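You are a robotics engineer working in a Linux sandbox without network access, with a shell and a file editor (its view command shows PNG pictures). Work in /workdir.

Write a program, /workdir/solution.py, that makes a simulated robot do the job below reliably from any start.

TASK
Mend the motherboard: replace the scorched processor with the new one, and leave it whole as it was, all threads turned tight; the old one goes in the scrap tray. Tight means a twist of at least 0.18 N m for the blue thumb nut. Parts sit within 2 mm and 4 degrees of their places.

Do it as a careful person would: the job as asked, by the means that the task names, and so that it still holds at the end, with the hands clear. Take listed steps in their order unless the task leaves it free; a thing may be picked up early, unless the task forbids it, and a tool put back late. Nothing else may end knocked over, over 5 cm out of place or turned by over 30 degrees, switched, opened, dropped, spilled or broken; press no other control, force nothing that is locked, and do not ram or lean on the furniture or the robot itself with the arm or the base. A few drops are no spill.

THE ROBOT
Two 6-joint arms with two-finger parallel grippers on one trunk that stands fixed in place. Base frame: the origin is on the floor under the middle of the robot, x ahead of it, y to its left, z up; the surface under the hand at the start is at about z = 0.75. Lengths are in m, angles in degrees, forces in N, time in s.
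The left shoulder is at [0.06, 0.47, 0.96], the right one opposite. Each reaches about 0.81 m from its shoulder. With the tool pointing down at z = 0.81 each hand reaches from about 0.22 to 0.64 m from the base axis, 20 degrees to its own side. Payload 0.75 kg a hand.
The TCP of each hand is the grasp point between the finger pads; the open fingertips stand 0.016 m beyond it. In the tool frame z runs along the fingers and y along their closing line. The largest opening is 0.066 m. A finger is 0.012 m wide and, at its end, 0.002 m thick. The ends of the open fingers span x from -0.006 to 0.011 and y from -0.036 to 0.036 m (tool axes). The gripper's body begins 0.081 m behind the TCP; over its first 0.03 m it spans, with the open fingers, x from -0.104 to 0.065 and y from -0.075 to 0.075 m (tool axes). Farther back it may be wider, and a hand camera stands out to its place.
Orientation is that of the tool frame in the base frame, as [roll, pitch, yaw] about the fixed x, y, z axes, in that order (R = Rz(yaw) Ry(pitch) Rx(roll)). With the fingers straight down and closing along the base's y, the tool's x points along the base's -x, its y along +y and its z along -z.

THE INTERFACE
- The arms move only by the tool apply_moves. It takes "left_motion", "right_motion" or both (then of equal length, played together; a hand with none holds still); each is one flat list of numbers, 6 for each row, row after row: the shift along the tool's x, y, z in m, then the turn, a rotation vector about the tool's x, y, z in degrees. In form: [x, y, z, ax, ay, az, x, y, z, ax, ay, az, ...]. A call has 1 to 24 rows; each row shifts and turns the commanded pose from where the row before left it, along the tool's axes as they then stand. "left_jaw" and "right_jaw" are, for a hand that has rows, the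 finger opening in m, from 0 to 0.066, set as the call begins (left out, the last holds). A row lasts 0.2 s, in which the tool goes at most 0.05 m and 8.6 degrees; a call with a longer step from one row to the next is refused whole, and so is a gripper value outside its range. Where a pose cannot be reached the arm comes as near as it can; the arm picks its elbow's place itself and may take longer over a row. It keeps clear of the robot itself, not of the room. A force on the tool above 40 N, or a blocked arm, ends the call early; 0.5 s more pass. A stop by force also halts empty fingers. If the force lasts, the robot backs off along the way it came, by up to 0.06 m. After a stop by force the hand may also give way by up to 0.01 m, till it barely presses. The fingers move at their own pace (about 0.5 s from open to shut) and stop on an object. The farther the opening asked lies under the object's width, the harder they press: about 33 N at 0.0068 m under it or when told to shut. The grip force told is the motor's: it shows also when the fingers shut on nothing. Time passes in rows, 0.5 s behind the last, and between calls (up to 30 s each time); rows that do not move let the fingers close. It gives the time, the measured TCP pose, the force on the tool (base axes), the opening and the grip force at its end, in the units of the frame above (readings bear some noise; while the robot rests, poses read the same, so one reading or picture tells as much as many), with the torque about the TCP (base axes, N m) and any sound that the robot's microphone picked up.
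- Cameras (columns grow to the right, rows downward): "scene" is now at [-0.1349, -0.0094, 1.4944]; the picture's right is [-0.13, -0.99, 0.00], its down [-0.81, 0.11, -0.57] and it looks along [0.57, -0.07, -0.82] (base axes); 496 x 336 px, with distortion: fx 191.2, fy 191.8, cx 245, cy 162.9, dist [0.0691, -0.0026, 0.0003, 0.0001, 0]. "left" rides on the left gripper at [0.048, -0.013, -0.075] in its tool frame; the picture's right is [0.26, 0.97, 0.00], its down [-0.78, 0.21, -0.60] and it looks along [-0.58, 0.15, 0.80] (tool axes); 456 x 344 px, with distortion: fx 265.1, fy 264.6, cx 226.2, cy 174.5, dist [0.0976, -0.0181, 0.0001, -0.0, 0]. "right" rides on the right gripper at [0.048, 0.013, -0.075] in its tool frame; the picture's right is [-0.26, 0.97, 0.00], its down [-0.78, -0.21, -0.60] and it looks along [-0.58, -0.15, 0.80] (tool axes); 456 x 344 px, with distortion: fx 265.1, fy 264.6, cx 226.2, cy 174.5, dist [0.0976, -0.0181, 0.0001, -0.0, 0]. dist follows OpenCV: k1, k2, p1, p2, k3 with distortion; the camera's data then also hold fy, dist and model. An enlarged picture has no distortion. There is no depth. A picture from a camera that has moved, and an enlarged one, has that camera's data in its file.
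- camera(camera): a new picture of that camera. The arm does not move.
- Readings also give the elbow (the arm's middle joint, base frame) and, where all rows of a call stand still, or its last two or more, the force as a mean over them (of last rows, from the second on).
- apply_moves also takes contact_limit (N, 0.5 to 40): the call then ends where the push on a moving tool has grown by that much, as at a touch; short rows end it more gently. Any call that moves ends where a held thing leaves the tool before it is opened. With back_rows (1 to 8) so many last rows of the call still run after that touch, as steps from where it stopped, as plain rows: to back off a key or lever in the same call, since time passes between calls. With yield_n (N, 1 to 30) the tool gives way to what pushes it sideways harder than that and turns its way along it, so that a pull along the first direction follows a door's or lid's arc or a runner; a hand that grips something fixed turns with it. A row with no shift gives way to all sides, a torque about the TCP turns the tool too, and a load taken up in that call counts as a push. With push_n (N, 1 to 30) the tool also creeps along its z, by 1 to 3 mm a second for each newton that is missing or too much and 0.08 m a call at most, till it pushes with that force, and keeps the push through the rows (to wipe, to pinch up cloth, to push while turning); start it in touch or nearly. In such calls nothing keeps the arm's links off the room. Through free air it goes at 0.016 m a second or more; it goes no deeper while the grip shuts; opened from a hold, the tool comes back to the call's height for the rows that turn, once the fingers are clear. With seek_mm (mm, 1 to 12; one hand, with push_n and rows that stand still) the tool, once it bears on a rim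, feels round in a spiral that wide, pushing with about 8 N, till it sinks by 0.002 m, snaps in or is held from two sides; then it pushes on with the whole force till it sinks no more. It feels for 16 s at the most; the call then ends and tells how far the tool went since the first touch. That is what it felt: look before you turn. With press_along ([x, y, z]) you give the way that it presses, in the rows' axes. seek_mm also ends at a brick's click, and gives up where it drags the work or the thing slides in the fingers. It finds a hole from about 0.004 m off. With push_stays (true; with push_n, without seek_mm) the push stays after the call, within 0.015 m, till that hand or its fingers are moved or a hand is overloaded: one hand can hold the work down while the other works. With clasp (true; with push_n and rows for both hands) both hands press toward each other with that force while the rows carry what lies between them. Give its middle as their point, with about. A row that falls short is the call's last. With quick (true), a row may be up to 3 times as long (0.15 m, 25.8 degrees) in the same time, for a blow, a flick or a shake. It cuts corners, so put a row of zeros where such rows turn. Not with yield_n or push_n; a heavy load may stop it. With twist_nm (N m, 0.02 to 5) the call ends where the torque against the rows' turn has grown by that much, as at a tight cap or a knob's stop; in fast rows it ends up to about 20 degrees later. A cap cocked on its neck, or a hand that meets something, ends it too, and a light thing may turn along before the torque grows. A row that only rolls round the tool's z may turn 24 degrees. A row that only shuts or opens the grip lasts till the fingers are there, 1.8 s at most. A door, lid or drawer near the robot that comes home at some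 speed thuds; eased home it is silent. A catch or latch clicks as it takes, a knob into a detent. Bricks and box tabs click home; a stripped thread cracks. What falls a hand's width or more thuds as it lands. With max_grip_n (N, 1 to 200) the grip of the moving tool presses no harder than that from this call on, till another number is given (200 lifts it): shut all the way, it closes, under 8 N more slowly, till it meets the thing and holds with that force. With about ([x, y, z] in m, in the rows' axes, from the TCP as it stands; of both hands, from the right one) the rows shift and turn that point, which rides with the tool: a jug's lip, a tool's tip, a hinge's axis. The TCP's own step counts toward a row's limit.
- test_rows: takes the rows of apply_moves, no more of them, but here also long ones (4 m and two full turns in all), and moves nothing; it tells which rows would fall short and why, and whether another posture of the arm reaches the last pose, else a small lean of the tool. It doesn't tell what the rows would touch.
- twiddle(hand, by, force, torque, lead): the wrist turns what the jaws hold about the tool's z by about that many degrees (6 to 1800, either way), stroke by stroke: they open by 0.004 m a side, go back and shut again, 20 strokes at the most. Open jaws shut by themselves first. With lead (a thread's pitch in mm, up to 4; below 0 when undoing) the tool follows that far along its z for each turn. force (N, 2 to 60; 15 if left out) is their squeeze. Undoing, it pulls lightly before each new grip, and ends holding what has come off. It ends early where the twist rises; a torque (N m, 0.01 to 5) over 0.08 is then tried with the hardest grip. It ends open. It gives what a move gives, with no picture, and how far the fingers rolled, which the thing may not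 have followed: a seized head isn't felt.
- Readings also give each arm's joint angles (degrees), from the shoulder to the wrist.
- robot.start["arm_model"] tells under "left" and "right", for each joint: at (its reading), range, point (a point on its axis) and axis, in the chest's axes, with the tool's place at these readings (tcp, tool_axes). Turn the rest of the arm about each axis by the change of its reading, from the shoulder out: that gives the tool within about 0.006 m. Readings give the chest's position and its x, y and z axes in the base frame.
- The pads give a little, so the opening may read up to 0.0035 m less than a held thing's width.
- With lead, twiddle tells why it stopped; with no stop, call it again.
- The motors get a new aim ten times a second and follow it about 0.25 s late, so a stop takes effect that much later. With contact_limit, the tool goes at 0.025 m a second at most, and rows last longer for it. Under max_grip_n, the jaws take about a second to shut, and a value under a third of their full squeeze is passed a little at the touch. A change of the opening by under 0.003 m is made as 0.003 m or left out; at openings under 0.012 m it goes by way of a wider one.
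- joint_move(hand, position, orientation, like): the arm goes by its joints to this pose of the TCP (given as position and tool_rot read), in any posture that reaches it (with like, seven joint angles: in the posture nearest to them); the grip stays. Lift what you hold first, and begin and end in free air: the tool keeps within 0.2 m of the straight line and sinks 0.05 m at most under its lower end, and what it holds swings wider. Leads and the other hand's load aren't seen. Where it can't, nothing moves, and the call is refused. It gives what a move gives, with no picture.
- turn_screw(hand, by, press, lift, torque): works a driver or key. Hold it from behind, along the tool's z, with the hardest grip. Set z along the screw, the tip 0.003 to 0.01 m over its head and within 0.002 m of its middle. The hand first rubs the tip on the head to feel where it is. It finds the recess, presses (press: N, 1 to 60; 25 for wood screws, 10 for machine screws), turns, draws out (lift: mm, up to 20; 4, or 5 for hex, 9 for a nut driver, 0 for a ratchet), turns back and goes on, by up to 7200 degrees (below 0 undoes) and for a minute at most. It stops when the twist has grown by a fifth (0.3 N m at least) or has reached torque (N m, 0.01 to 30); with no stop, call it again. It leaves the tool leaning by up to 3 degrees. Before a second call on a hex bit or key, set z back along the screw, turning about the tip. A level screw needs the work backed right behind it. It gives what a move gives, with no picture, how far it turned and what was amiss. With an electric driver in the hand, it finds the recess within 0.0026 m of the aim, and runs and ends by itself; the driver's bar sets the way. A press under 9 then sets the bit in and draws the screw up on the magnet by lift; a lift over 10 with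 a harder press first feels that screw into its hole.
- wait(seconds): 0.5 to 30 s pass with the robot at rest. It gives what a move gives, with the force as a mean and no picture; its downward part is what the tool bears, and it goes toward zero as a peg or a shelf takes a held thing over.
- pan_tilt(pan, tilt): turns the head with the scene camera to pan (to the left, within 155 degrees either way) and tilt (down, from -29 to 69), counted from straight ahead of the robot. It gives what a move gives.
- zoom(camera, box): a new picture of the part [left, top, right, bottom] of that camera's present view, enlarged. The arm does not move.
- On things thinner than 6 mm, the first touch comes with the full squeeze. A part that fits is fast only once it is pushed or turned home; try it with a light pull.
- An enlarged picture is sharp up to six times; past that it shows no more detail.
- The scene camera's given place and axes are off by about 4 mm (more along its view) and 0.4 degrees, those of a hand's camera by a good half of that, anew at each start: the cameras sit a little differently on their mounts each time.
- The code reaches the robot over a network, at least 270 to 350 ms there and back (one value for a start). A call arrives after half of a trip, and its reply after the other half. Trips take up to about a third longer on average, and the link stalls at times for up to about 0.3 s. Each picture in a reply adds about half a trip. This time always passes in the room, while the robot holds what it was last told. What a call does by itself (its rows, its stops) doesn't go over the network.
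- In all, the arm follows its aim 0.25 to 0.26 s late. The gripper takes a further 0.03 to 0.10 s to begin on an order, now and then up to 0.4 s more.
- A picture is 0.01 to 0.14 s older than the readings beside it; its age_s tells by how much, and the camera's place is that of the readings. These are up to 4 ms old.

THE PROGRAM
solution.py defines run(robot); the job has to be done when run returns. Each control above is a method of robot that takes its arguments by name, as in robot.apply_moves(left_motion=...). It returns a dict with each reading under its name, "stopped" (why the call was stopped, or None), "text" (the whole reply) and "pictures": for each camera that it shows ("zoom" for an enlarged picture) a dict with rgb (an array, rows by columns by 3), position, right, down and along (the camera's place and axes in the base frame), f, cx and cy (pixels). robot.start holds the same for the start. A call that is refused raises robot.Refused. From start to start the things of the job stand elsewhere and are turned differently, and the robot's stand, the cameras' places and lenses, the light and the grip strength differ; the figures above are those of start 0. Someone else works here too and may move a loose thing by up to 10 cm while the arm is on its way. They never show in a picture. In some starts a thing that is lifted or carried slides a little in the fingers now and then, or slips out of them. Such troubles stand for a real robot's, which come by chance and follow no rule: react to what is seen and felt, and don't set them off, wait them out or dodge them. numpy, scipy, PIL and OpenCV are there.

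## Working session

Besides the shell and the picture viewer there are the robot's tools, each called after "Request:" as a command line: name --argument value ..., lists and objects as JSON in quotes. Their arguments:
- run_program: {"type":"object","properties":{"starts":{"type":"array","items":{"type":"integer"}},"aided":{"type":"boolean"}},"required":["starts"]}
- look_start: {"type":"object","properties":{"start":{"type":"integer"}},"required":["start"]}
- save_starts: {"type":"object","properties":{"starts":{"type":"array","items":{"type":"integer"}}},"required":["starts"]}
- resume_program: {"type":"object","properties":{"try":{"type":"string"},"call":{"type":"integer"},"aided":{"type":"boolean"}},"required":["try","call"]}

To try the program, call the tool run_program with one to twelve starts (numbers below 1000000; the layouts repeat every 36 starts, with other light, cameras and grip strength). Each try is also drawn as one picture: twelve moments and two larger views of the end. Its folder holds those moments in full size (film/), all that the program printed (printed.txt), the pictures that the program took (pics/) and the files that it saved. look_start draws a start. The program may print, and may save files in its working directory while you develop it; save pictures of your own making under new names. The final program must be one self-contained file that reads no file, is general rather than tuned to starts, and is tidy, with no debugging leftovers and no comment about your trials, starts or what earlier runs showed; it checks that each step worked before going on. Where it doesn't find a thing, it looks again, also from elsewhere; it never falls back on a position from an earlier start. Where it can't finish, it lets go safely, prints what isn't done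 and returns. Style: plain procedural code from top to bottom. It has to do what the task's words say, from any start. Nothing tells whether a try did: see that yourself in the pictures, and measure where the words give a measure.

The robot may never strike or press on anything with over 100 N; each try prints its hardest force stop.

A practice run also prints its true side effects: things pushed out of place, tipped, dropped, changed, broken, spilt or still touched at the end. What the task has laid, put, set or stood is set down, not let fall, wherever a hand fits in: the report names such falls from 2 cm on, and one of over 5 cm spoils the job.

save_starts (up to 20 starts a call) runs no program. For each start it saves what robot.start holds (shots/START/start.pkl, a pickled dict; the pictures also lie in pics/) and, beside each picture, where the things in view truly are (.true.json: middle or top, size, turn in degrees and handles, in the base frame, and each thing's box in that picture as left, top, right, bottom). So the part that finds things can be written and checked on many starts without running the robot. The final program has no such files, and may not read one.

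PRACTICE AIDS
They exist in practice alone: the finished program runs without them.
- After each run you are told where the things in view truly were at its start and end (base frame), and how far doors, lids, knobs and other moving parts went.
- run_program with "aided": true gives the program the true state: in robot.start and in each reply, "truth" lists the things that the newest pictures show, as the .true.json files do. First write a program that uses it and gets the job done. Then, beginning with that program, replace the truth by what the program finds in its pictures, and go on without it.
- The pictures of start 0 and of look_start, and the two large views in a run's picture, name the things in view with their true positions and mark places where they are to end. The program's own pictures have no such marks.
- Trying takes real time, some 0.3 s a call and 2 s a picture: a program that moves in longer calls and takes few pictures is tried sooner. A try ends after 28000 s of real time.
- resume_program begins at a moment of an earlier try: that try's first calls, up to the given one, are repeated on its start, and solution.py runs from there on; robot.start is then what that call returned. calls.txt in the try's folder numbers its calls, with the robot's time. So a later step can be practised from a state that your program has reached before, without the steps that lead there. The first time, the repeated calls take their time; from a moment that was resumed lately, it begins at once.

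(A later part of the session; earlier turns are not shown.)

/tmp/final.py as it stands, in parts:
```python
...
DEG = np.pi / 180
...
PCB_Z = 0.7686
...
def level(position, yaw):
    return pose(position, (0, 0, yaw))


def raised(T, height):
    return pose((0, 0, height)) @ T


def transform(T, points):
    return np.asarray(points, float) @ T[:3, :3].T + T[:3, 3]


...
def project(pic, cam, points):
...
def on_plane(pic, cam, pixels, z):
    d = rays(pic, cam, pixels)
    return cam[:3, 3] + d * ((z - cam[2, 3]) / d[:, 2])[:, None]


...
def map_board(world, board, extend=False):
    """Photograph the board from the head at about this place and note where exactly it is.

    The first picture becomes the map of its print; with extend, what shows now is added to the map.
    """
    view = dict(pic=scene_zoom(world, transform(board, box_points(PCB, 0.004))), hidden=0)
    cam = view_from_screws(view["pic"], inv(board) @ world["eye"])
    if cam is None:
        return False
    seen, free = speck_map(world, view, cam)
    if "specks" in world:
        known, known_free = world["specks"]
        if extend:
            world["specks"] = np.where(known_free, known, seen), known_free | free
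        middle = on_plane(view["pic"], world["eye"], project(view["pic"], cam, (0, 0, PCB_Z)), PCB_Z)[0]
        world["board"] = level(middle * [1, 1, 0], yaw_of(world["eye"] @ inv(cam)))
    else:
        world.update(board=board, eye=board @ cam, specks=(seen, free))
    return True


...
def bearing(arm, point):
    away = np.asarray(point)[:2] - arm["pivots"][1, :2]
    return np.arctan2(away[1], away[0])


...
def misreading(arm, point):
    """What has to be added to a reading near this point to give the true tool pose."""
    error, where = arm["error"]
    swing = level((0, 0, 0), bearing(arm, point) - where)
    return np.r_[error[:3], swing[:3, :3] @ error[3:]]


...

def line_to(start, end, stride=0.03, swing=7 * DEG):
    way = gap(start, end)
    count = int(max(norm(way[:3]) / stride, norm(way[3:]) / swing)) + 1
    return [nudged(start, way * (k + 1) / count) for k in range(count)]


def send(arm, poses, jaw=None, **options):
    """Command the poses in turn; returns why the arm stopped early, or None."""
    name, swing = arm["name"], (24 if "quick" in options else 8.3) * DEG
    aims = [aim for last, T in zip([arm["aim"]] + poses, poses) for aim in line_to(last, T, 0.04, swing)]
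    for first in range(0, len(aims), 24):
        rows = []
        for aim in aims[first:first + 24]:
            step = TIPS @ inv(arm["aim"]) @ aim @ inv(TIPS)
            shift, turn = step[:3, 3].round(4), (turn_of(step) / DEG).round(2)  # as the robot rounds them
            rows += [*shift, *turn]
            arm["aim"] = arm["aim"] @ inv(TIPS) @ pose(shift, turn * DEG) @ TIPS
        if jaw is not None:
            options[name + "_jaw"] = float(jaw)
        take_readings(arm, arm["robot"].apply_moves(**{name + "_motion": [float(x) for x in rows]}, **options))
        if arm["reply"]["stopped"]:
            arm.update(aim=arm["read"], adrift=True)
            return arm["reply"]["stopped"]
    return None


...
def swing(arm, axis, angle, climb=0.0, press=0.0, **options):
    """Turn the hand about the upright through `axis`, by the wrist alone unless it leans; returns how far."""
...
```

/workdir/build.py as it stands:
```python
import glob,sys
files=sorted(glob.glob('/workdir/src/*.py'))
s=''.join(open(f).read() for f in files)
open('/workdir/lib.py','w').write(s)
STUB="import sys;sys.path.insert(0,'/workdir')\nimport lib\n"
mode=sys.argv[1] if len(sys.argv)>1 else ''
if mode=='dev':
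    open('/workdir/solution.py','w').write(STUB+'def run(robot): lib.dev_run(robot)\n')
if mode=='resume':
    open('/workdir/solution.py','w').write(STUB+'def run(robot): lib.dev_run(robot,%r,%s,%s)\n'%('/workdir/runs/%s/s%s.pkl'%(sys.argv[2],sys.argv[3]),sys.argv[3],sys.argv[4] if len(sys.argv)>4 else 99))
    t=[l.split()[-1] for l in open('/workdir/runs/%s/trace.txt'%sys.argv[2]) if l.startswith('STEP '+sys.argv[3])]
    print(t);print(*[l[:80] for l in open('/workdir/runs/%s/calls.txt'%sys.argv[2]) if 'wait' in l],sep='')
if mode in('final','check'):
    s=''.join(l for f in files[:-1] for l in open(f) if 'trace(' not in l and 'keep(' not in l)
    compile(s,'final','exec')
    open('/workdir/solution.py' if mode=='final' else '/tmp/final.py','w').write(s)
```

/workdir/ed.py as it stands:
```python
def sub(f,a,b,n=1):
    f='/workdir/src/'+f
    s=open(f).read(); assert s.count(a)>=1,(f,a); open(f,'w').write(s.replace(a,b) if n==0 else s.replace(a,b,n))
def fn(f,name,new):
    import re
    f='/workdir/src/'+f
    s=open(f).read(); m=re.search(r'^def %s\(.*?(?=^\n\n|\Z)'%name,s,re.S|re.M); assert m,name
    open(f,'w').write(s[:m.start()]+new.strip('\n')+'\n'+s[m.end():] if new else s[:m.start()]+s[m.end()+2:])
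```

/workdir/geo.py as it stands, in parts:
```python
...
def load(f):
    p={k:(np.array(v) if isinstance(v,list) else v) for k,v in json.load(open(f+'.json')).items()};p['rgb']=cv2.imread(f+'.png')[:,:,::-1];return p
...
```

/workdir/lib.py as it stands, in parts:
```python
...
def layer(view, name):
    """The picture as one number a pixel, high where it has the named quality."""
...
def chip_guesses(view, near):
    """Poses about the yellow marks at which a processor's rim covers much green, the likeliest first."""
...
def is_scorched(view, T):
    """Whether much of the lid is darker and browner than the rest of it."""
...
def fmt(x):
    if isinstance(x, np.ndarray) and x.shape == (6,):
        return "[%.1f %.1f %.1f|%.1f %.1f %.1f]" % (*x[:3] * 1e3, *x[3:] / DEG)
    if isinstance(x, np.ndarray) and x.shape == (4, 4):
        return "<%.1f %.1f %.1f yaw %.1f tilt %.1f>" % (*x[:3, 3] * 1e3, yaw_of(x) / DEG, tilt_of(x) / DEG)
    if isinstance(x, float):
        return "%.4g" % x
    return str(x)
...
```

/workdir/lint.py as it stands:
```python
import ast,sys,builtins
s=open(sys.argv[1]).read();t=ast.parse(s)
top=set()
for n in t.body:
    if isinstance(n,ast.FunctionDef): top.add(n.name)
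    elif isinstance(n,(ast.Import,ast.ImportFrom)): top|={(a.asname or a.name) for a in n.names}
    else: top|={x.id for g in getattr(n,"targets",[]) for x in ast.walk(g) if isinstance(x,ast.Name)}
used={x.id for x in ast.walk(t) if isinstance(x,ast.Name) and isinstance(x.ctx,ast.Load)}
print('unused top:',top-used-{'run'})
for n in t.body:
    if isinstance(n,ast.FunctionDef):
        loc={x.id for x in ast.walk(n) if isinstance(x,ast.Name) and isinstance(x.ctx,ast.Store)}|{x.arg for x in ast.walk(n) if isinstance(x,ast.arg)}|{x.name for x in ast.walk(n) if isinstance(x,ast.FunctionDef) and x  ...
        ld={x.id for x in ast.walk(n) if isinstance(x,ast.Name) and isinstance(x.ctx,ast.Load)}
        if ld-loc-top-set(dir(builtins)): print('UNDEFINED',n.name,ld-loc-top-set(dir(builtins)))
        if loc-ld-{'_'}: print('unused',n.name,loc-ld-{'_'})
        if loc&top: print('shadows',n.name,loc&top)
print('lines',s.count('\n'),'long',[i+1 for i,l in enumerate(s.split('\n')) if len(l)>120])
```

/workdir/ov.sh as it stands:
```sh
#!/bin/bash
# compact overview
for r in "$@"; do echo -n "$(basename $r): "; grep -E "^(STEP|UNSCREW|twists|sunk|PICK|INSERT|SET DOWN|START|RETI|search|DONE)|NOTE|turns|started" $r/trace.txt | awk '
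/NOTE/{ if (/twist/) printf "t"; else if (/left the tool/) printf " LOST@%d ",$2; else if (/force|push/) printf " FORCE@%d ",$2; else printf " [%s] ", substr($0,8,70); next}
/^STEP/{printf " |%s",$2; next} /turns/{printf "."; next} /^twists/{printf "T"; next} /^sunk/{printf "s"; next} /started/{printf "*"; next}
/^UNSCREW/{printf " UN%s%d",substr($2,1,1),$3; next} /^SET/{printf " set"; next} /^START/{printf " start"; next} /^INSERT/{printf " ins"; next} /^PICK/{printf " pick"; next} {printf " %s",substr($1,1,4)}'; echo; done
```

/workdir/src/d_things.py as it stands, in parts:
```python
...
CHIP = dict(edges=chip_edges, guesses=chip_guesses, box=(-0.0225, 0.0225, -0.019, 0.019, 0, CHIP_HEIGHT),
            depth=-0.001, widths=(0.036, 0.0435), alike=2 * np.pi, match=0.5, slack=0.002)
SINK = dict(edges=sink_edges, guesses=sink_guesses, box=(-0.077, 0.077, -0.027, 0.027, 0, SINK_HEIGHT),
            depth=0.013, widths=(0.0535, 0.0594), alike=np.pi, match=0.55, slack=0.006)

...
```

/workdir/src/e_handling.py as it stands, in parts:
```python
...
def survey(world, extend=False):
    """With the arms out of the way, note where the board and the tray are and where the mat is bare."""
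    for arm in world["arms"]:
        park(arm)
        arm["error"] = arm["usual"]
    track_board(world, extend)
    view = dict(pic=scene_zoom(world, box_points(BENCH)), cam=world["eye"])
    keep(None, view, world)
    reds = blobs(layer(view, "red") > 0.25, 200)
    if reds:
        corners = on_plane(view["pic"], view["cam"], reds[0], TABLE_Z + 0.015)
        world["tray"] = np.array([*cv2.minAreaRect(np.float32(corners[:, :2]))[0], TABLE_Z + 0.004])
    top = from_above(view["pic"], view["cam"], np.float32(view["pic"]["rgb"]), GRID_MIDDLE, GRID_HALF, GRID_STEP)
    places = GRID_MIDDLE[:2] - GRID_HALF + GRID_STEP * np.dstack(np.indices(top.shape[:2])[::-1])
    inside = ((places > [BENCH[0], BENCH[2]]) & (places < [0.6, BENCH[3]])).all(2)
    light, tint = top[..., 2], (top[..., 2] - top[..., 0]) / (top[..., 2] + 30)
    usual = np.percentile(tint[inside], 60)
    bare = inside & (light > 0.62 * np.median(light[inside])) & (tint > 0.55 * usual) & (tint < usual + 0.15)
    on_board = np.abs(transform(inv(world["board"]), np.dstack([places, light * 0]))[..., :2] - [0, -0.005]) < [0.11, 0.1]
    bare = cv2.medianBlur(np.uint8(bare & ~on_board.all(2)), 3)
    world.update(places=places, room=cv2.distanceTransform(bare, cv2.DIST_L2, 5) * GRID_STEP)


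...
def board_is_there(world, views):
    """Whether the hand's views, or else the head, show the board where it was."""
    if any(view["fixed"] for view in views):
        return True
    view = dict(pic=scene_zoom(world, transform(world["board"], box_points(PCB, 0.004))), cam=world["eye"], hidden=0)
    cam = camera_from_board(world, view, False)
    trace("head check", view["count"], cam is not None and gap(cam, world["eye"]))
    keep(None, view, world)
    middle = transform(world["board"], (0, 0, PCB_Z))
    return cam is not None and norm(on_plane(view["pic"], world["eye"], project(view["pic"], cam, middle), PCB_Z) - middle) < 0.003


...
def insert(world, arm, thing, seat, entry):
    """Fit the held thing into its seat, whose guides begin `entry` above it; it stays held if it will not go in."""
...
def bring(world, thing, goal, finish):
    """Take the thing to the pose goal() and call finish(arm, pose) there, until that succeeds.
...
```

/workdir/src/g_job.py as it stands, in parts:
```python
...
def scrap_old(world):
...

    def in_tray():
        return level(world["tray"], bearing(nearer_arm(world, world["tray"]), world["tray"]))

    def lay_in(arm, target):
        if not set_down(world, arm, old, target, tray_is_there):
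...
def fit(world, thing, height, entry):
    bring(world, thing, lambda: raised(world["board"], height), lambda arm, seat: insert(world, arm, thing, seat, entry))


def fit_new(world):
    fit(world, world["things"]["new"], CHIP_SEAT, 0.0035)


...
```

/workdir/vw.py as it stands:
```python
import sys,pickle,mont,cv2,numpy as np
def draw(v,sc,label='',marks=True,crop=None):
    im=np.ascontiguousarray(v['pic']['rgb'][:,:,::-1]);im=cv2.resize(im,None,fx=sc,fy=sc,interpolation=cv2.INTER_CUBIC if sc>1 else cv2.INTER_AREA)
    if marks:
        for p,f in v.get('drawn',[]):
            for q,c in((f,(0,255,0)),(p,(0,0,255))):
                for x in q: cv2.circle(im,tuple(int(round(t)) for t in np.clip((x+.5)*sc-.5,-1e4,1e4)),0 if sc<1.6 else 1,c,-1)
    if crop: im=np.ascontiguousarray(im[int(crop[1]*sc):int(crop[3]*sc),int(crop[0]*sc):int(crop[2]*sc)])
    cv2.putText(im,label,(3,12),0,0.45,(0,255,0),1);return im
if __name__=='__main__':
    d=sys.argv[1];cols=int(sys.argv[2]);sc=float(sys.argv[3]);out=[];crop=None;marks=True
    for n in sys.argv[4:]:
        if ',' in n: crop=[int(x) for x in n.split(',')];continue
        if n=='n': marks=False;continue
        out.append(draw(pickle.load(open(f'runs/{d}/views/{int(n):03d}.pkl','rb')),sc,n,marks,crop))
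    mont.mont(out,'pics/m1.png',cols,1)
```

```bash
cd /workdir && for k in processor sink nut; do echo $k; cat runs/03[78]*/trace.txt | grep "^see.*$k" | sed -E "s/.*$k ([0-9.]+).*/\1/" | awk '{h[int($1*20)]++} END{for(i=0;i<=20;i++) if(h[i]) printf "%.2f:%d ",i/20,h[i]; print ""}'; done; grep -E "^see.*(processor|sink|nut) 0\.[56]" runs/03[78]*/trace.txt | sed -E 's/board.*hand//; s/runs.//; s/.trace.txt//' | cut -c1-130
```

```text
processor
0.00:21 0.50:1 0.55:12 0.65:4 0.70:3 0.75:23 0.80:61 0.85:81 0.90:122 0.95:243 1.00:96 
sink
0.00:5 0.55:4 0.60:12 0.65:39 0.70:49 0.75:52 0.80:80 0.85:87 0.90:74 0.95:15 
nut
0.00:1 0.70:2 0.75:4 0.80:16 0.85:63 0.90:217 0.95:204 1.00:19 
037_start37:see heat sink 0.6 <302.8 -271.6 749.2 yaw -59.3 tilt 5.9>  [-0.11  0.02 13.21]
037_start37:see new processor 0.5905 <487.3 147.4 838.6 yaw 68.4 tilt 24.6>  [-2.06  0.14 -1.68]
037_start37:see heat sink 0.6772 <442.0 -96.1 786.3 yaw -79.4 tilt 0.4>  [ 0.61  0.05 12.89]
037_start37:see heat sink 0.685 <443.5 -95.8 779.7 yaw -78.7 tilt 2.0>  [-0.07 -0.1  12.55]
037_start40:see heat sink 0.5714 <426.4 114.5 828.7 yaw -50.0 tilt 4.7>  [-3.28  0.53 10.35]
037_start41:see heat sink 0.6934 <301.5 264.8 826.2 yaw -74.2 tilt 1.4>  [-0.34  0.11 13.66]
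037_start43:see heat sink 0.6425 <401.0 9.1 779.5 yaw -90.9 tilt 5.7>  [ 5.19  1.07 49.16]
037_start47:see heat sink 0.6833 <539.3 -110.4 779.8 yaw -80.5 tilt 1.6>  [13.82  0.58 57.68]
037_start47:see heat sink 0.6667 <540.5 -110.2 779.8 yaw -80.5 tilt 0.0>  [ 2.31 -0.45 13.35]
037_start47:see heat sink 0.5944 <382.1 -222.3 768.6 yaw -61.2 tilt 4.9>  [ 2.72  2.19 13.77]
037_start47:see heat sink 0.6259 <380.2 -229.4 750.5 yaw -58.1 tilt 3.6>  [ 2.64 -0.21 13.39]
037_start47:see heat sink 0.662 <380.4 -230.0 749.4 yaw -58.1 tilt 4.1>  [ 0.44  0.67 12.45]
037_start47:see heat sink 0.6525 <540.3 -110.3 779.4 yaw -80.7 tilt 0.3>  [ 0.36 -0.03 12.37]
037_start47:see heat sink 0.6597 <538.8 -110.0 779.5 yaw -80.5 tilt 6.3>  [ 7.6  -1.48 48.39]
037_start47:see heat sink 0.6957 <538.9 -110.0 779.7 yaw -80.5 tilt 1.4>  [11.36  0.57 57.41]
037_start47:see heat sink 0.6714 <539.6 -109.6 780.0 yaw -80.5 tilt 1.7>  [ 0.06  0.75 10.11]
037_start47:see heat sink 0.6761 <539.6 -111.4 780.0 yaw -80.6 tilt 0.4>  [ 0.46 -0.22 10.2 ]
037_start47:see heat sink 0.6865 <540.3 -110.7 779.5 yaw -80.1 tilt 0.8>  [10.6   1.   59.75]
037_start47:see heat sink 0.6853 <539.7 -108.9 783.7 yaw -81.5 tilt 2.6>  [ 2.57  2.49 14.05]
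037_start47:see heat sink 0.6875 <539.2 -108.3 781.7 yaw -81.5 tilt 0.5>  [ 2.64  2.38 14.22]
037_start57:see heat sink 0.6949 <490.5 59.5 779.4 yaw -115.5 tilt 0.9>  [12.82  1.34 58.84]
037_start57:see heat sink 0.6383 <490.1 59.6 779.6 yaw -115.3 tilt 1.3>  [ 3.28 -0.64 11.94]
037_start57:see heat sink 0.6738 <488.9 61.5 825.8 yaw -115.3 tilt 0.7>  [ 2.34  0.04 12.87]
037_start57:see heat sink 0.6879 <488.9 60.9 807.3 yaw -115.1 tilt 5.0>  [ 1.1   0.16 14.34]
037_start57:see heat sink 0.6879 <490.7 58.1 790.4 yaw -116.2 tilt 1.5>  [ 1.58 -0.4  13.81]
037_start57:see heat sink 0.6823 <489.2 60.6 779.4 yaw -115.2 tilt 1.7>  [ 6.83 -0.58 46.77]
037_start59:see new processor 0.6903 <503.8 205.6 844.0 yaw -80.4 tilt 23.5>  [-0.77  0.2  -2.8 ]
037_start61:see heat sink 0.6765 <472.4 -49.1 780.3 yaw -84.7 tilt 2.0>  [-7.32 -1.29 58.03]
037_start61:see heat sink 0.6747 <469.3 -51.8 824.1 yaw -84.9 tilt 6.9>  [-2.55 -0.2  13.71]
037_start61:see heat sink 0.6937 <471.7 -49.3 807.4 yaw -84.3 tilt 3.2>  [-3.29  0.12 12.81]
037_start61:see heat sink 0.5549 <471.8 -49.0 784.9 yaw -84.9 tilt 0.6>  [-2.95 -0.81 12.13]
037_start61:see heat sink 0.5762 <473.4 -48.4 785.1 yaw -84.7 tilt 1.5>  [-1.74  0.21  8.5 ]
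037_start61:see heat sink 0.6914 <471.1 -46.9 790.9 yaw -84.7 tilt 4.9>  [-3.26 -0.09 12.34]
037_start61:see heat sink 0.6639 <474.4 -52.2 783.7 yaw -84.6 tilt 11.3>  [-1.02  3.86  9.59]
037_start66:see heat sink 0.6434 <365.2 -280.3 826.3 yaw -150.2 tilt 0.9>  [ 4.05 -0.1  12.74]
037_start68:see heat sink 0.609 <466.4 63.8 823.3 yaw -87.2 tilt 5.7>  [ 0.89  0.03 14.18]
037_start68:see heat sink 0.6794 <333.2 219.7 768.9 yaw -119.6 tilt 4.1>  [ 0.11  0.12 14.05]
038_start81:see heat sink 0.6957 <404.4 34.6 779.5 yaw -88.9 tilt 0.4>  [ 0.32  1.92 48.64]
038_start81:see heat sink 0.6809 <312.2 243.2 749.0 yaw -120.2 tilt 2.0>  [ 0.09  0.41 14.97]
038_start82:see new processor 0.534 <571.5 -145.6 783.7 yaw 124.5 tilt 4.1>  [ 36.31 -55.28  53.54]
038_start82:see new processor 0.5986 <572.9 -131.9 751.1 yaw -146.2 tilt 7.4>  [-69.33  -8.35  98.57]
038_start82:see new processor 0.5782 <572.6 -132.0 751.3 yaw -145.5 tilt 7.5>  [-70.5    2.72  99.7 ]
038_start82:see new processor 0.5918 <572.8 -131.6 750.6 yaw -145.9 tilt 7.9>  [-70.15  -0.27  99.28]
038_start82:see new processor 0.5918 <572.9 -131.6 750.6 yaw -145.9 tilt 7.1>  [-71.7    1.23 102.74]
038_start82:see new processor 0.585 <572.5 -132.1 751.5 yaw -145.8 tilt 8.2>  [-70.34  -0.03  99.46]
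038_start82:see new processor 0.5714 <572.6 -131.9 751.3 yaw -146.0 tilt 8.0>  [-69.51   0.18  97.6 ]
038_start82:see new processor 0.5986 <572.7 -132.0 751.3 yaw -145.8 tilt 7.8>  [-72.11  -1.22 100.28]
038_start82:see new processor 0.5918 <573.1 -131.9 750.9 yaw -145.9 tilt 7.7>  [-71.    -0.56 100.7 ]
038_start82:see new processor 0.5918 <573.2 -131.7 750.3 yaw -146.0 tilt 8.1>  [-68.96  -1.41  99.55]
038_start82:see new processor 0.5918 <572.7 -132.0 751.4 yaw -145.8 tilt 7.5>  [-69.93   0.29  99.77]
038_start82:see new processor 0.5918 <572.9 -131.6 751.5 yaw -145.9 tilt 7.1>  [-72.39  -0.53  99.42]
038_start86:see heat sink 0.6336 <435.9 -10.9 779.5 yaw -78.5 tilt 4.5>  [ 0.39  0.45 13.93]
038_start86:see heat sink 0.6846 <306.9 -190.7 770.9 yaw -45.0 tilt 0.2>  [ 0.39 -0.   13.92]
038_start86:see heat sink 0.6489 <306.1 -194.9 750.5 yaw -44.9 tilt 3.4>  [ 0.22  0.05 14.01]
038_start86:see heat sink 0.6364 <307.0 -195.9 750.0 yaw -45.1 tilt 3.9>  [ 0.41 -0.57 14.18]
038_start86:see heat sink 0.688 <435.8 -11.5 789.5 yaw -78.1 tilt 0.7>  [ 0.32  0.21 13.08]
038_start86:see heat sink 0.68 <435.3 -12.0 786.1 yaw -78.4 tilt 0.6>  [ 0.32  0.21 13.1 ]
038_start88:see new processor 0.6542 <544.5 207.3 833.6 yaw -30.5 tilt 27.1>  [-0.44 -0.48  3.6 ]
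038_start88:see heat sink 0.688 <396.1 -263.4 826.5 yaw -150.5 tilt 0.3>  [ 5.44 -0.16 13.49]
038_start89:see heat sink 0.6889 <417.3 37.1 786.9 yaw -105.6 tilt 1.8>  [ 0.67 -0.07 12.82]
038_start89:see heat sink 0.6809 <417.0 37.3 779.1 yaw -105.6 tilt 0.1>  [ 1.43  0.33 48.47]
038_start90:see heat sink 0.6829 <343.3 292.2 771.9 yaw -119.9 tilt 0.9>  [-0.32 -0.09 12.65]
038_start90:see heat sink 0.6694 <340.2 296.5 827.1 yaw -119.3 tilt 1.0>  [ 0.66 -0.14 11.92]
038_start91:see new processor 0.6875 <531.7 255.1 772.2 yaw 141.4 tilt 30.7>  [-10.69 -10.93  79.12]
038_start92:see heat sink 0.6979 <384.7 80.0 779.4 yaw -92.4 tilt 0.7>  [ 1.43 -0.3  45.24]
038_start94:see heat sink 0.6378 <412.1 18.0 824.7 yaw -92.0 tilt 2.2>  [-2.42 -0.12 13.05]
038_start94:see heat sink 0.6547 <411.9 20.1 800.6 yaw -91.1 tilt 3.1>  [-2.94 -1.06 16.93]
038_start96:see new processor 0.6903 <405.3 303.7 843.1 yaw -77.5 tilt 23.7>  [-0.08  0.15 -1.62]
038_start97:see heat sink 0.6807 <476.4 -38.6 780.4 yaw -84.6 tilt 1.8>  [-9.45 -2.66 55.17]
038_start97:see heat sink 0.6232 <476.1 -35.3 783.6 yaw -84.2 tilt 1.4>  [-1.85 -3.57 11.85]
038_start97:see heat sink 0.6906 <475.3 -36.8 786.1 yaw -83.7 tilt 2.0>  [-1.08 -2.24 11.84]
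038_start97:see heat sink 0.6199 <474.5 -35.9 783.8 yaw -84.0 tilt 2.0>  [-1.81 -2.3  11.96]
```

```bash
cd /workdir && cat > e.py <<'EOF'
from ed import sub, fn
sub('d_things.py','alike=2 * np.pi, match=0.5,','alike=2 * np.pi, match=0.55,')
sub('d_things.py','alike=np.pi, match=0.55,','alike=np.pi, match=0.5,')
sub('e_handling.py','''    on_board = np.abs(transform(inv(world["board"]), np.dstack([places, light * 0]))[..., :2] - [0, -0.005]) < [0.11, 0.1]
    bare = cv2.medianBlur(np.uint8(bare & ~on_board.all(2)), 3)
''','''    from_board = transform(inv(world["board"]), np.dstack([places, light * 0]))[..., :2] - [0, -0.005]
    bare = cv2.medianBlur(np.uint8(bare & (np.abs(from_board) >= [0.11, 0.1]).any(2)), 3)
''')
sub('e_handling.py','''    middle = transform(world["board"], (0, 0, PCB_Z))
    return cam is not None and norm(on_plane(view["pic"], world["eye"], project(view["pic"], cam, middle), PCB_Z) - middle) < 0.003
''','''    if cam is None:
        return False
    middle = transform(world["board"], (0, 0, PCB_Z))
    return norm(on_plane(view["pic"], world["eye"], project(view["pic"], cam, middle), PCB_Z) - middle) < 0.003
''')
fn('g_job.py','fit','''
def install(world, thing, height, entry):
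    bring(world, thing, lambda: raised(world["board"], height),
          lambda arm, seat: insert(world, arm, thing, seat, entry))
''')
sub('g_job.py','    fit(world, world','    install(world, world',0)
sub('c_arm.py','''    swing = level((0, 0, 0), bearing(arm, point) - where)
    return np.r_[error[:3], swing[:3, :3] @ error[3:]]''','''    return np.r_[error[:3], transform(level((0, 0, 0), bearing(arm, point) - where), error[3:])]''')
sub('c_arm.py','stride=0.03, swing=7 * DEG','stride=0.03, angle=7 * DEG')
sub('c_arm.py','norm(way[3:]) / swing)','norm(way[3:]) / angle)')
sub('c_arm.py','name, swing = arm','name, angle = arm')
sub('c_arm.py','0.04, swing)]','0.04, angle)]')
sub('g_job.py','''    def in_tray():
''','''    def in_tray():
        if "tray" not in world:
            raise RuntimeError("the scrap tray was not found")
''')
EOF
python3 e.py; python3 build.py check; python3 lint.py /tmp/final.py; awk 'length>120' /tmp/final.py; python3 build.py dev; python3 - <<'EOF'
import pickle
L=pickle.load(open('/workdir/layouts.pkl','rb'))
print(type(L), (list(L.items())[0] if isinstance(L,dict) else L[0]))
EOF
```

```text
unused top: set()
UNDEFINED run {'trouble'}
lines 1568 long []
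<class 'dict'> (0, {'returned motherboard': {'name': 'returned motherboard', 'centre': [0.435, -0.051, 0.772], 'size': [0.21, 0.19, 0.044], 'yaw': -58.0, 'tilt': 0, 'foot_top_z': [0.75, 0.794], 'box': [209, 132, 267, 179]}, 'new processor': {'name': 'new processor', 'centre': [0.455, 0.238, 0.759], 'size': [0.045, 0.038, 0.005], 'yaw': -51.0, 'tilt': 0, 'foot_top_z': [0.757, 0.762], 'box': [171, 152, 183, 160]}, 'heat sink': {'name': 'heat sink', 'centre': [0.439, -0.048, 0.797], 'size': [0.154, 0.054, 0.035], 'yaw': -58.0, 'tilt': 0, 'foot_top_z': [0.779, 0.814], 'box': [223, 139, 251, 160]}, 'blue thumb nut': {'name': 'blue thumb nut', 'centre': [0.404, 0.007, 0.794], 'size': [0.025, 0.025, 0.015], 'yaw': -58.0, 'tilt': 0, 'foot_top_z': [0.786, 0.801], 'box': [223, 153, 228, 158]}, 'scrap tray': {'name': 'scrap tray', 'top': [0.539, -0.32, 0.754], 'size': [0.124, 0.104], 'yaw': -92.0}, 'processor holder': {'name': 'processor holder', 'centre': [0.488, 0.194, 0.76], 'size': [0.11, 0.11, 0.02], 'yaw': -88.0, 'tilt': 0, 'foot_top_z': [0.75, 0.77], 'box': [175, 140, 199, 161]}})
```

Request:
run_program --starts '[134,135,136,137,139,142,143,118,114,138,140,121]'

```text
start 134: the program ran to its end; ended at 1271 s after 669 calls; force stops 0; side effects: none; picture: runs/040_start134/film.png
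truly, at the start (base frame, m): returned motherboard middle [0.4, 0.018, 0.772], turned -82.0 degrees; new processor middle [0.4, 0.236, 0.759], turned 38.0 degrees; heat sink middle [0.405, 0.019, 0.797], turned -82.0 degrees; blue thumb nut middle [0.396, 0.084, 0.794], turned -82.0 degrees; blue thumb nut middle [0.413, -0.047, 0.794], turned -82.0 degrees; scrap tray top [0.464, -0.231, 0.754], turned -73.0 degrees; processor holder middle [0.443, 0.245, 0.76], turned -91.0 degrees; scrap tray middle [0.464, -0.231, 0.761], turned -73.0 degrees; processor change leaflet middle [0.708, 0.117, 0.883], turned -108.0 degrees
truly, at the end (base frame, m): returned motherboard middle [0.399, 0.018, 0.772], turned -82.0 degrees; heat sink middle [0.404, 0.018, 0.797], turned -82.0 degrees; blue thumb nut middle [0.395, 0.084, 0.794], turned 134.0 degrees; blue thumb nut middle [0.413, -0.047, 0.794], turned 114.0 degrees; scorched processor middle [0.463, -0.233, 0.756], turned 30.0 degrees; scrap tray top [0.464, -0.231, 0.754], turned -73.0 degrees

start 135: the program ran to its end; ended at 1248 s after 648 calls; force stops 0; side effects: none; picture: runs/040_start135/film.png
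truly, at the start (base frame, m): returned motherboard middle [0.41, 0.008, 0.772], turned -95.0 degrees; new processor middle [0.541, 0.257, 0.758], turned 70.0 degrees; heat sink middle [0.415, 0.008, 0.797], turned -95.0 degrees; blue thumb nut middle [0.421, 0.073, 0.794], turned -95.0 degrees; blue thumb nut middle [0.409, -0.058, 0.794], turned -95.0 degrees; scrap tray top [0.544, -0.287, 0.754], turned -87.0 degrees; scrap tray middle [0.544, -0.287, 0.761], turned -87.0 degrees; processor holder middle [0.503, 0.198, 0.76], turned -95.0 degrees
truly, at the end (base frame, m): returned motherboard middle [0.41, 0.008, 0.772], turned -95.0 degrees; heat sink middle [0.415, 0.007, 0.797], turned -95.0 degrees; blue thumb nut middle [0.421, 0.073, 0.794], turned 94.0 degrees; blue thumb nut middle [0.408, -0.058, 0.794], turned 113.0 degrees; scorched processor middle [0.541, -0.288, 0.756], turned 21.0 degrees; scrap tray top [0.544, -0.287, 0.754], turned -87.0 degrees

start 136: the program ran to its end; ended at 1303 s after 678 calls; force stops 0; side effects: none; picture: runs/040_start136/film.png
truly, at the start (base frame, m): returned motherboard middle [0.368, -0.009, 0.772], turned -86.0 degrees; new processor middle [0.439, 0.257, 0.764], turned -158.0 degrees; heat sink middle [0.373, -0.009, 0.797], turned -86.0 degrees; blue thumb nut middle [0.368, 0.057, 0.794], turned -86.0 degrees; blue thumb nut middle [0.378, -0.075, 0.794], turned -86.0 degrees; scrap tray top [0.411, -0.222, 0.754], turned -86.0 degrees; processor holder middle [0.388, 0.249, 0.76], turned -102.0 degrees; scrap tray middle [0.411, -0.222, 0.761], turned -86.0 degrees
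truly, at the end (base frame, m): returned motherboard middle [0.368, -0.009, 0.772], turned -86.0 degrees; heat sink middle [0.372, -0.009, 0.797], turned -86.0 degrees; blue thumb nut middle [0.368, 0.057, 0.794], turned 101.0 degrees; blue thumb nut middle [0.378, -0.075, 0.794], turned 117.0 degrees; scorched processor middle [0.411, -0.223, 0.756], turned 35.0 degrees; scrap tray top [0.411, -0.222, 0.754], turned -86.0 degrees; folded yellow t-shirt middle [0.577, -0.526, 0.779], turned -89.0 degrees; processor holder middle [0.388, 0.249, 0.76], turned -102.0 degrees; folded yellow t-shirt middle [0.595, -0.533, 0.759], turned -91.0 degrees

start 137: the program ran to its end; ended at 1216 s after 649 calls; force stops 0; side effects: none; picture: runs/040_start137/film.png
truly, at the start (base frame, m): returned motherboard middle [0.393, -0.021, 0.772], turned -103.0 degrees; new processor middle [0.528, 0.212, 0.77], turned 43.0 degrees; heat sink middle [0.398, -0.022, 0.797], turned -103.0 degrees; blue thumb nut middle [0.413, 0.042, 0.794], turned -103.0 degrees; blue thumb nut middle [0.384, -0.086, 0.794], turned -103.0 degrees; scrap tray top [0.555, -0.264, 0.754], turned -97.0 degrees; processor holder middle [0.502, 0.182, 0.76], turned -92.0 degrees; scrap tray middle [0.555, -0.264, 0.761], turned -97.0 degrees
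truly, at the end (base frame, m): returned motherboard middle [0.393, -0.021, 0.772], turned -103.0 degrees; heat sink middle [0.398, -0.022, 0.797], turned -103.0 degrees; blue thumb nut middle [0.413, 0.042, 0.794], turned 106.0 degrees; blue thumb nut middle [0.383, -0.086, 0.794], turned 113.0 degrees; scorched processor middle [0.554, -0.267, 0.756], turned 22.0 degrees; scrap tray top [0.555, -0.264, 0.754], turned -97.0 degrees

start 139: the program ran to its end; ended at 1416 s after 715 calls; force stops 0; side effects: none; picture: runs/040_start139/film.png
truly, at the start (base frame, m): returned motherboard middle [0.401, -0.022, 0.772], turned -87.0 degrees; new processor middle [0.471, 0.295, 0.759], turned 4.0 degrees; heat sink middle [0.406, -0.021, 0.797], turned -87.0 degrees; blue thumb nut middle [0.403, 0.044, 0.794], turned -87.0 degrees; blue thumb nut middle [0.41, -0.087, 0.794], turned -87.0 degrees; scrap tray top [0.471, -0.256, 0.754], turned -69.0 degrees; scrap tray middle [0.471, -0.256, 0.761], turned -69.0 degrees; processor holder middle [0.444, 0.25, 0.76], turned -105.0 degrees; processor change leaflet middle [0.703, -0.003, 0.883], turned -78.0 degrees
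truly, at the end (base frame, m): returned motherboard middle [0.401, -0.022, 0.772], turned -87.0 degrees; heat sink middle [0.406, -0.021, 0.797], turned -87.0 degrees; blue thumb nut middle [0.402, 0.044, 0.794], turned 134.0 degrees; blue thumb nut middle [0.41, -0.087, 0.794], turned 84.0 degrees; scorched processor middle [0.464, -0.259, 0.756], turned 28.0 degrees; scrap tray top [0.471, -0.256, 0.754], turned -69.0 degrees

start 142: the program ran to its end; ended at 1206 s after 631 calls; force stops 0; side effects: none; picture: runs/040_start142/film.png
truly, at the start (base frame, m): returned motherboard middle [0.368, -0.056, 0.772], turned -84.0 degrees; new processor middle [0.514, 0.238, 0.759], turned 69.0 degrees; heat sink middle [0.373, -0.055, 0.797], turned -84.0 degrees; blue thumb nut middle [0.366, 0.01, 0.794], turned -84.0 degrees; blue thumb nut middle [0.38, -0.121, 0.794], turned -84.0 degrees; scrap tray top [0.551, -0.275, 0.754], turned -104.0 degrees; processor holder middle [0.476, 0.193, 0.76], turned -112.0 degrees; scrap tray middle [0.551, -0.275, 0.761], turned -104.0 degrees
truly, at the end (base frame, m): returned motherboard middle [0.368, -0.056, 0.772], turned -84.0 degrees; heat sink middle [0.373, -0.054, 0.797], turned -84.0 degrees; blue thumb nut middle [0.366, 0.011, 0.794], turned 131.0 degrees; blue thumb nut middle [0.38, -0.121, 0.794], turned 125.0 degrees; scorched processor middle [0.547, -0.274, 0.756], turned 22.0 degrees; scrap tray top [0.552, -0.275, 0.754], turned -104.0 degrees

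start 143: the program ran to its end; ended at 1460 s after 742 calls; force stops 0; side effects: none; picture: runs/040_start143/film.png
truly, at the start (base frame, m): returned motherboard middle [0.398, 0.012, 0.772], turned -99.0 degrees; new processor middle [0.417, 0.224, 0.769], turned 138.0 degrees; heat sink middle [0.403, 0.011, 0.797], turned -99.0 degrees; blue thumb nut middle [0.414, 0.076, 0.794], turned -99.0 degrees; blue thumb nut middle [0.392, -0.054, 0.794], turned -99.0 degrees; scrap tray top [0.493, -0.233, 0.754], turned -95.0 degrees; scrap tray middle [0.493, -0.233, 0.761], turned -95.0 degrees; processor holder middle [0.43, 0.255, 0.76], turned -105.0 degrees
truly, at the end (base frame, m): returned motherboard middle [0.398, 0.012, 0.772], turned -99.0 degrees; heat sink middle [0.403, 0.01, 0.797], turned -99.0 degrees; blue thumb nut middle [0.414, 0.076, 0.794], turned 91.0 degrees; blue thumb nut middle [0.392, -0.054, 0.794], turned 117.0 degrees; scorched processor middle [0.492, -0.236, 0.756], turned 29.0 degrees; scrap tray top [0.493, -0.233, 0.754], turned -95.0 degrees; processor holder middle [0.43, 0.255, 0.76], turned -105.0 degrees

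start 118: the program ran to its end; ended at 668 s after 350 calls; force stops 0; side effects: none; picture: runs/040_start118/film.png
truly, at the start (base frame, m): returned motherboard middle [0.389, 0.099, 0.772], turned -73.0 degrees; new processor middle [0.551, 0.366, 0.765], turned -55.0 degrees; heat sink middle [0.394, 0.101, 0.797], turned -73.0 degrees; blue thumb nut middle [0.374, 0.164, 0.794], turned -73.0 degrees; blue thumb nut middle [0.413, 0.038, 0.794], turned -73.0 degrees; scrap tray top [0.566, -0.133, 0.754], turned -99.0 degrees; scrap tray middle [0.566, -0.133, 0.761], turned -99.0 degrees; processor holder middle [0.506, 0.337, 0.76], turned -88.0 degrees
truly, at the end (base frame, m): returned motherboard middle [0.389, 0.099, 0.772], turned -73.0 degrees; new processor middle [0.551, 0.366, 0.765], turned -55.0 degrees; heat sink middle [0.349, 0.34, 0.767], turned -30.0 degrees; blue thumb nut middle [0.337, 0.257, 0.757], turned 15.0 degrees; blue thumb nut middle [0.513, 0.237, 0.757], turned 27.0 degrees; scorched processor middle [0.565, -0.133, 0.756], turned 34.0 degrees; scrap tray top [0.566, -0.133, 0.754], turned -99.0 degrees; processor holder middle [0.506, 0.337, 0.76], turned -88.0 degrees
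FAILED fit the new processor RuntimeError: the new processor was not found

start 114: the program ran to its end; ended at 1891 s after 952 calls; force stops 0; side effects: none; picture: runs/040_start114/film.png
truly, at the start (base frame, m): returned motherboard middle [0.485, -0.069, 0.772], turned -100.0 degrees; new processor middle [0.446, 0.247, 0.759], turned -81.0 degrees; heat sink middle [0.49, -0.07, 0.797], turned -100.0 degrees; blue thumb nut middle [0.501, -0.005, 0.794], turned -100.0 degrees; blue thumb nut middle [0.478, -0.135, 0.794], turned -100.0 degrees; scrap tray top [0.517, -0.32, 0.754], turned -103.0 degrees; scrap tray middle [0.517, -0.32, 0.761], turned -103.0 degrees; processor holder middle [0.46, 0.187, 0.76], turned -103.0 degrees
truly, at the end (base frame, m): returned motherboard middle [0.472, -0.076, 0.772], turned -93.0 degrees; new processor middle [0.477, -0.076, 0.777], turned -93.0 degrees; heat sink middle [0.477, -0.077, 0.797], turned -92.0 degrees; blue thumb nut middle [0.48, -0.01, 0.794], turned 85.0 degrees; blue thumb nut middle [0.474, -0.142, 0.794], turned 102.0 degrees; scorched processor middle [0.513, -0.322, 0.756], turned 18.0 degrees; scrap tray top [0.517, -0.32, 0.754], turned -103.0 degrees

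start 138: the program ran to its end; ended at 1737 s after 890 calls; force stops 0; side effects: none; picture: runs/040_start138/film.png
truly, at the start (base frame, m): returned motherboard middle [0.447, -0.025, 0.772], turned -111.0 degrees; new processor middle [0.493, 0.245, 0.763], turned -81.0 degrees; heat sink middle [0.452, -0.027, 0.797], turned -111.0 degrees; blue thumb nut middle [0.475, 0.035, 0.794], turned -111.0 degrees; blue thumb nut middle [0.428, -0.088, 0.794], turned -111.0 degrees; scrap tray top [0.532, -0.271, 0.754], turned -82.0 degrees; processor holder middle [0.498, 0.193, 0.76], turned -106.0 degrees; scrap tray middle [0.532, -0.271, 0.761], turned -82.0 degrees
truly, at the end (base frame, m): returned motherboard middle [0.445, -0.023, 0.772], turned -110.0 degrees; heat sink middle [0.45, -0.025, 0.797], turned -110.0 degrees; blue thumb nut middle [0.473, 0.038, 0.794], turned 83.0 degrees; blue thumb nut middle [0.427, -0.086, 0.794], turned 111.0 degrees; scorched processor middle [0.529, -0.271, 0.756], turned 23.0 degrees; scrap tray top [0.532, -0.271, 0.754], turned -82.0 degrees

start 140: the program ran to its end; ended at 1770 s after 883 calls; force stops 0; side effects: none; picture: runs/040_start140/film.png
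truly, at the start (base frame, m): returned motherboard middle [0.454, 0.064, 0.772], turned -87.0 degrees; new processor middle [0.471, 0.248, 0.757], turned 179.0 degrees; heat sink middle [0.459, 0.064, 0.797], turned -87.0 degrees; blue thumb nut middle [0.456, 0.13, 0.794], turned -87.0 degrees; blue thumb nut middle [0.463, -0.001, 0.794], turned -87.0 degrees; scrap tray top [0.527, -0.212, 0.754], turned -99.0 degrees; processor holder middle [0.503, 0.305, 0.76], turned -114.0 degrees; scrap tray middle [0.527, -0.212, 0.761], turned -99.0 degrees; processor change leaflet middle [0.75, 0.075, 0.883], turned -102.0 degrees
truly, at the end (base frame, m): returned motherboard middle [0.452, 0.065, 0.772], turned -88.0 degrees; heat sink middle [0.458, 0.065, 0.797], turned -88.0 degrees; blue thumb nut middle [0.455, 0.132, 0.794], turned 115.0 degrees; blue thumb nut middle [0.459, 0.0, 0.794], turned 176.0 degrees; scorched processor middle [0.523, -0.213, 0.756], turned 29.0 degrees; scrap tray top [0.527, -0.212, 0.754], turned -99.0 degrees

start 121: the program ran to its end; ended at 1791 s after 892 calls; force stops 0; side effects: none; picture: runs/040_start121/film.png
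truly, at the start (base frame, m): returned motherboard middle [0.415, -0.029, 0.772], turned -115.0 degrees; new processor middle [0.458, 0.233, 0.759], turned -160.0 degrees; heat sink middle [0.419, -0.031, 0.797], turned -115.0 degrees; blue thumb nut middle [0.447, 0.029, 0.794], turned -115.0 degrees; blue thumb nut middle [0.391, -0.091, 0.794], turned -115.0 degrees; scrap tray top [0.529, -0.271, 0.754], turned -80.0 degrees; processor holder middle [0.475, 0.185, 0.76], turned -81.0 degrees; scrap tray middle [0.529, -0.271, 0.761], turned -80.0 degrees
truly, at the end (base frame, m): returned motherboard middle [0.413, -0.027, 0.772], turned -114.0 degrees; new processor middle [0.418, -0.029, 0.777], turned -115.0 degrees; heat sink middle [0.418, -0.029, 0.797], turned -114.0 degrees; blue thumb nut middle [0.445, 0.031, 0.794], turned 155.0 degrees; blue thumb nut middle [0.391, -0.089, 0.794], turned 54.0 degrees; scorched processor middle [0.529, -0.274, 0.756], turned 22.0 degrees; scrap tray top [0.529, -0.271, 0.754], turned -80.0 degrees
```

```bash
cd /workdir; ./ov.sh runs/040*; sed -n '/^STEP 4/,$p' runs/040_start118/trace.txt | cut -c1-150 | head -50
```

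```text
040_start114:  |0 |1 UNr25........................... set UNr1........ set |2 pick set |3 pick set |4 pick set pick ins |5 pick ins |6 pick starts*............. [1241 stopped in row 8 (right hand): the arm was blocked (hand on somet] ...... [1354 stopped in row 8 (right hand): the arm was blocked (hand on somet] .T........T sear pick starts*.......T DONE
040_start118:  |0 |1 UNl1........ set UNl1........ set pick set |2 pick set |3 pick set pick set |4
040_start121:  |0 |1 UNl19................ set UNr1........ set |2 pick set |3 pick set pick set |4 pick set pick pick set pick ins |5 pick ins |6 pick starts*...............T pick starts*.......T DONE
040_start134:  |0 |1 UNl1........ set UNr1........ set |2 pick set |3 pick pick set |4 pick ins |5 pick ins |6 pick starts*.......T pick starts*.......T DONE
040_start135:  |0 |1 UNl1........ set UNr1........ set |2 pick set |3 pick set |4 pick ins |5 pick ins |6 pick starts*.......T pick starts*.......T DONE
040_start136:  |0 |1 UNl1........ set UNr1........ set |2 pick set |3 pick LOST@487  pick set |4 pick ins |5 pick ins |6 pick starts*.......T pick starts*.......T DONE
040_start137:  |0 |1 UNl1........ set UNr1........ set |2 pick set |3 pick set |4 pick ins |5 pick ins |6 pick starts*.......T pick starts*.......T DONE
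040_start138:  |0 |1 UNl19.................. set UNr1........ set |2 pick set |3 pick set pick LOST@677  pick set LOST@734  pick set |4 pick set pick ins |5 pick ins |6 pick starts*................T pick starts*.......T DONE
040_start139:  |0 |1 UNl1........ set UNr1........ set |2 pick set |3 pick pick set |4 pick set pick ins |5 pick ins |6 pick starts*.......T pick starts*.......T DONE
040_start140:  |0 |1 UNl1........ set UNl25......................... set |2 pick set |3 pick set pick pick set |4 pick ins |5 pick ins |6 pick starts*.......T pick starts*........................T DONE
040_start142:  |0 |1 UNl1........ set UNr1........ set |2 pick set |3 pick set |4 pick ins |5 pick ins |6 pick starts*.......T pick starts*.......T DONE
040_start143:  |0 |1 UNl1........ set UNr1........ set |2 pick set |3 pick LOST@498  pick set pick set |4 pick LOST@697  pick ins |5 pick ins |6 pick starts*.......T pick starts*.......T DONE
STEP 4 fit the new processor 639.4
view 93 None None
board [0.0 -0.0 0.0|0.0 0.0 -0.0]
view 94 None None
view 95 None None
view 96 None None
view 97 None None
view 98 None None
view 99 None None
view 100 649.7 False
view 101 649.7 False
see new processor 0
look 263 [0.5 1.3 -0.5|0.2 0.3 0.1]
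view 102 656.4 True
view 103 656.4 True
see new processor 0
view 104 None None
view 105 None None
view 106 None None
view 107 None None
Traceback (most recent call last):
  File "/workdir/lib.py", line 1663, in dev_run
    try: step(world)
         ~~~~^^^^^^^
  File "/workdir/lib.py", line 1576, in fit_new
    install(world, world["things"]["new"], CHIP_SEAT, 0.0035)
    ~~~~~~~^^^^^^^^^^^^^^^^^^^^^^^^^^^^^^^^^^^^^^^^^^^^^^^^^^
  File "/workdir/lib.py", line 1571, in install
    bring(world, thing, lambda: raised(world["board"], height),
    ~~~~~^^^^^^^^^^^^^^^^^^^^^^^^^^^^^^^^^^^^^^^^^^^^^^^^^^^^^^
  File "/workdir/lib.py", line 1267, in bring
    find(world, thing)
    ~~~~^^^^^^^^^^^^^^
  File "/workdir/lib.py", line 1104, in find
    raise RuntimeError("the %s was not found" % thing["name"])
RuntimeError: the new processor was not found
```

```bash
cd /workdir && python3 vw.py 040_start118 2 1.3 94 95 96 100 && python3 - <<'EOF'
import pickle
for n in (94,95,96):
    print(pickle.load(open('/workdir/runs/040_start118/views/%03d.pkl'%n,'rb'))['pic']['rgb'].shape)
EOF
```

```text
(331, 496, 3)
(331, 496, 3)
(331, 496, 3)
```

View /workdir/pics/m1.png

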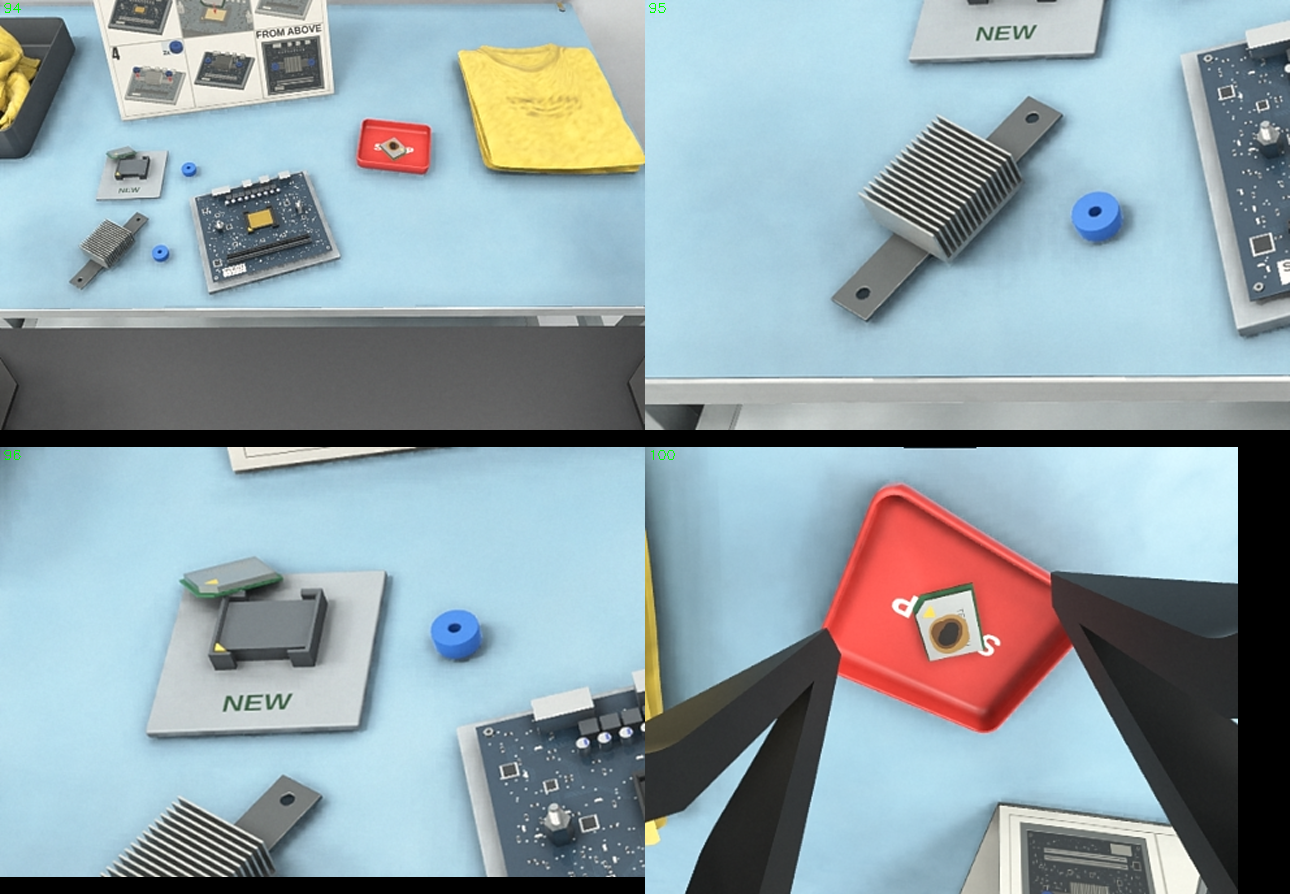

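```bash
cd /workdir && cat > t26.py <<'EOF'
from lib import *
import lib,sys,re,glob,mont
lib.trace=lambda *a:None
v=pickle.load(open('runs/040_start118/views/096.pkl','rb'))
G=chip_guesses(v,np.array([.5,.3,.758]))
print(np.round(v['scores'],2))
for T in G: print(fmt(T),is_scorched(v,T))
c=np.s_[70:170,120:260]
im=v['pic']['rgb'][c][...,::-1]
f=lambda m:cv2.resize(m,None,fx=3,fy=3,interpolation=cv2.INTER_NEAREST)
g=lambda m:cv2.cvtColor(np.uint8(np.clip(m,0,255)),cv2.COLOR_GRAY2BGR)
cv2.imwrite('pics/m1.png',np.hstack([f(im),f(g(layer(v,'green')[c]*600)),f(g((layer(v,'yellow')[c])*600))]))
print(layer(v,'yellow')[95:110,150:170].max(),(layer(v,'yellow')[95:110,150:170]>0.14).sum(), v['pic']['f']/norm(np.array([.5,.3,.758])-v['cam'][:3,3]))
EOF
python3 t26.py
```

```text
[0.37 0.33 0.32 0.11 0.1  0.1 ]
<550.1 375.8 754.8 yaw -54.0 tilt 14.3> True
<550.0 371.8 758.0 yaw -66.0 tilt 0.0> True
<550.0 382.1 754.3 yaw -36.0 tilt 28.6> True
0.3088871 29 1355.4273548693623
```

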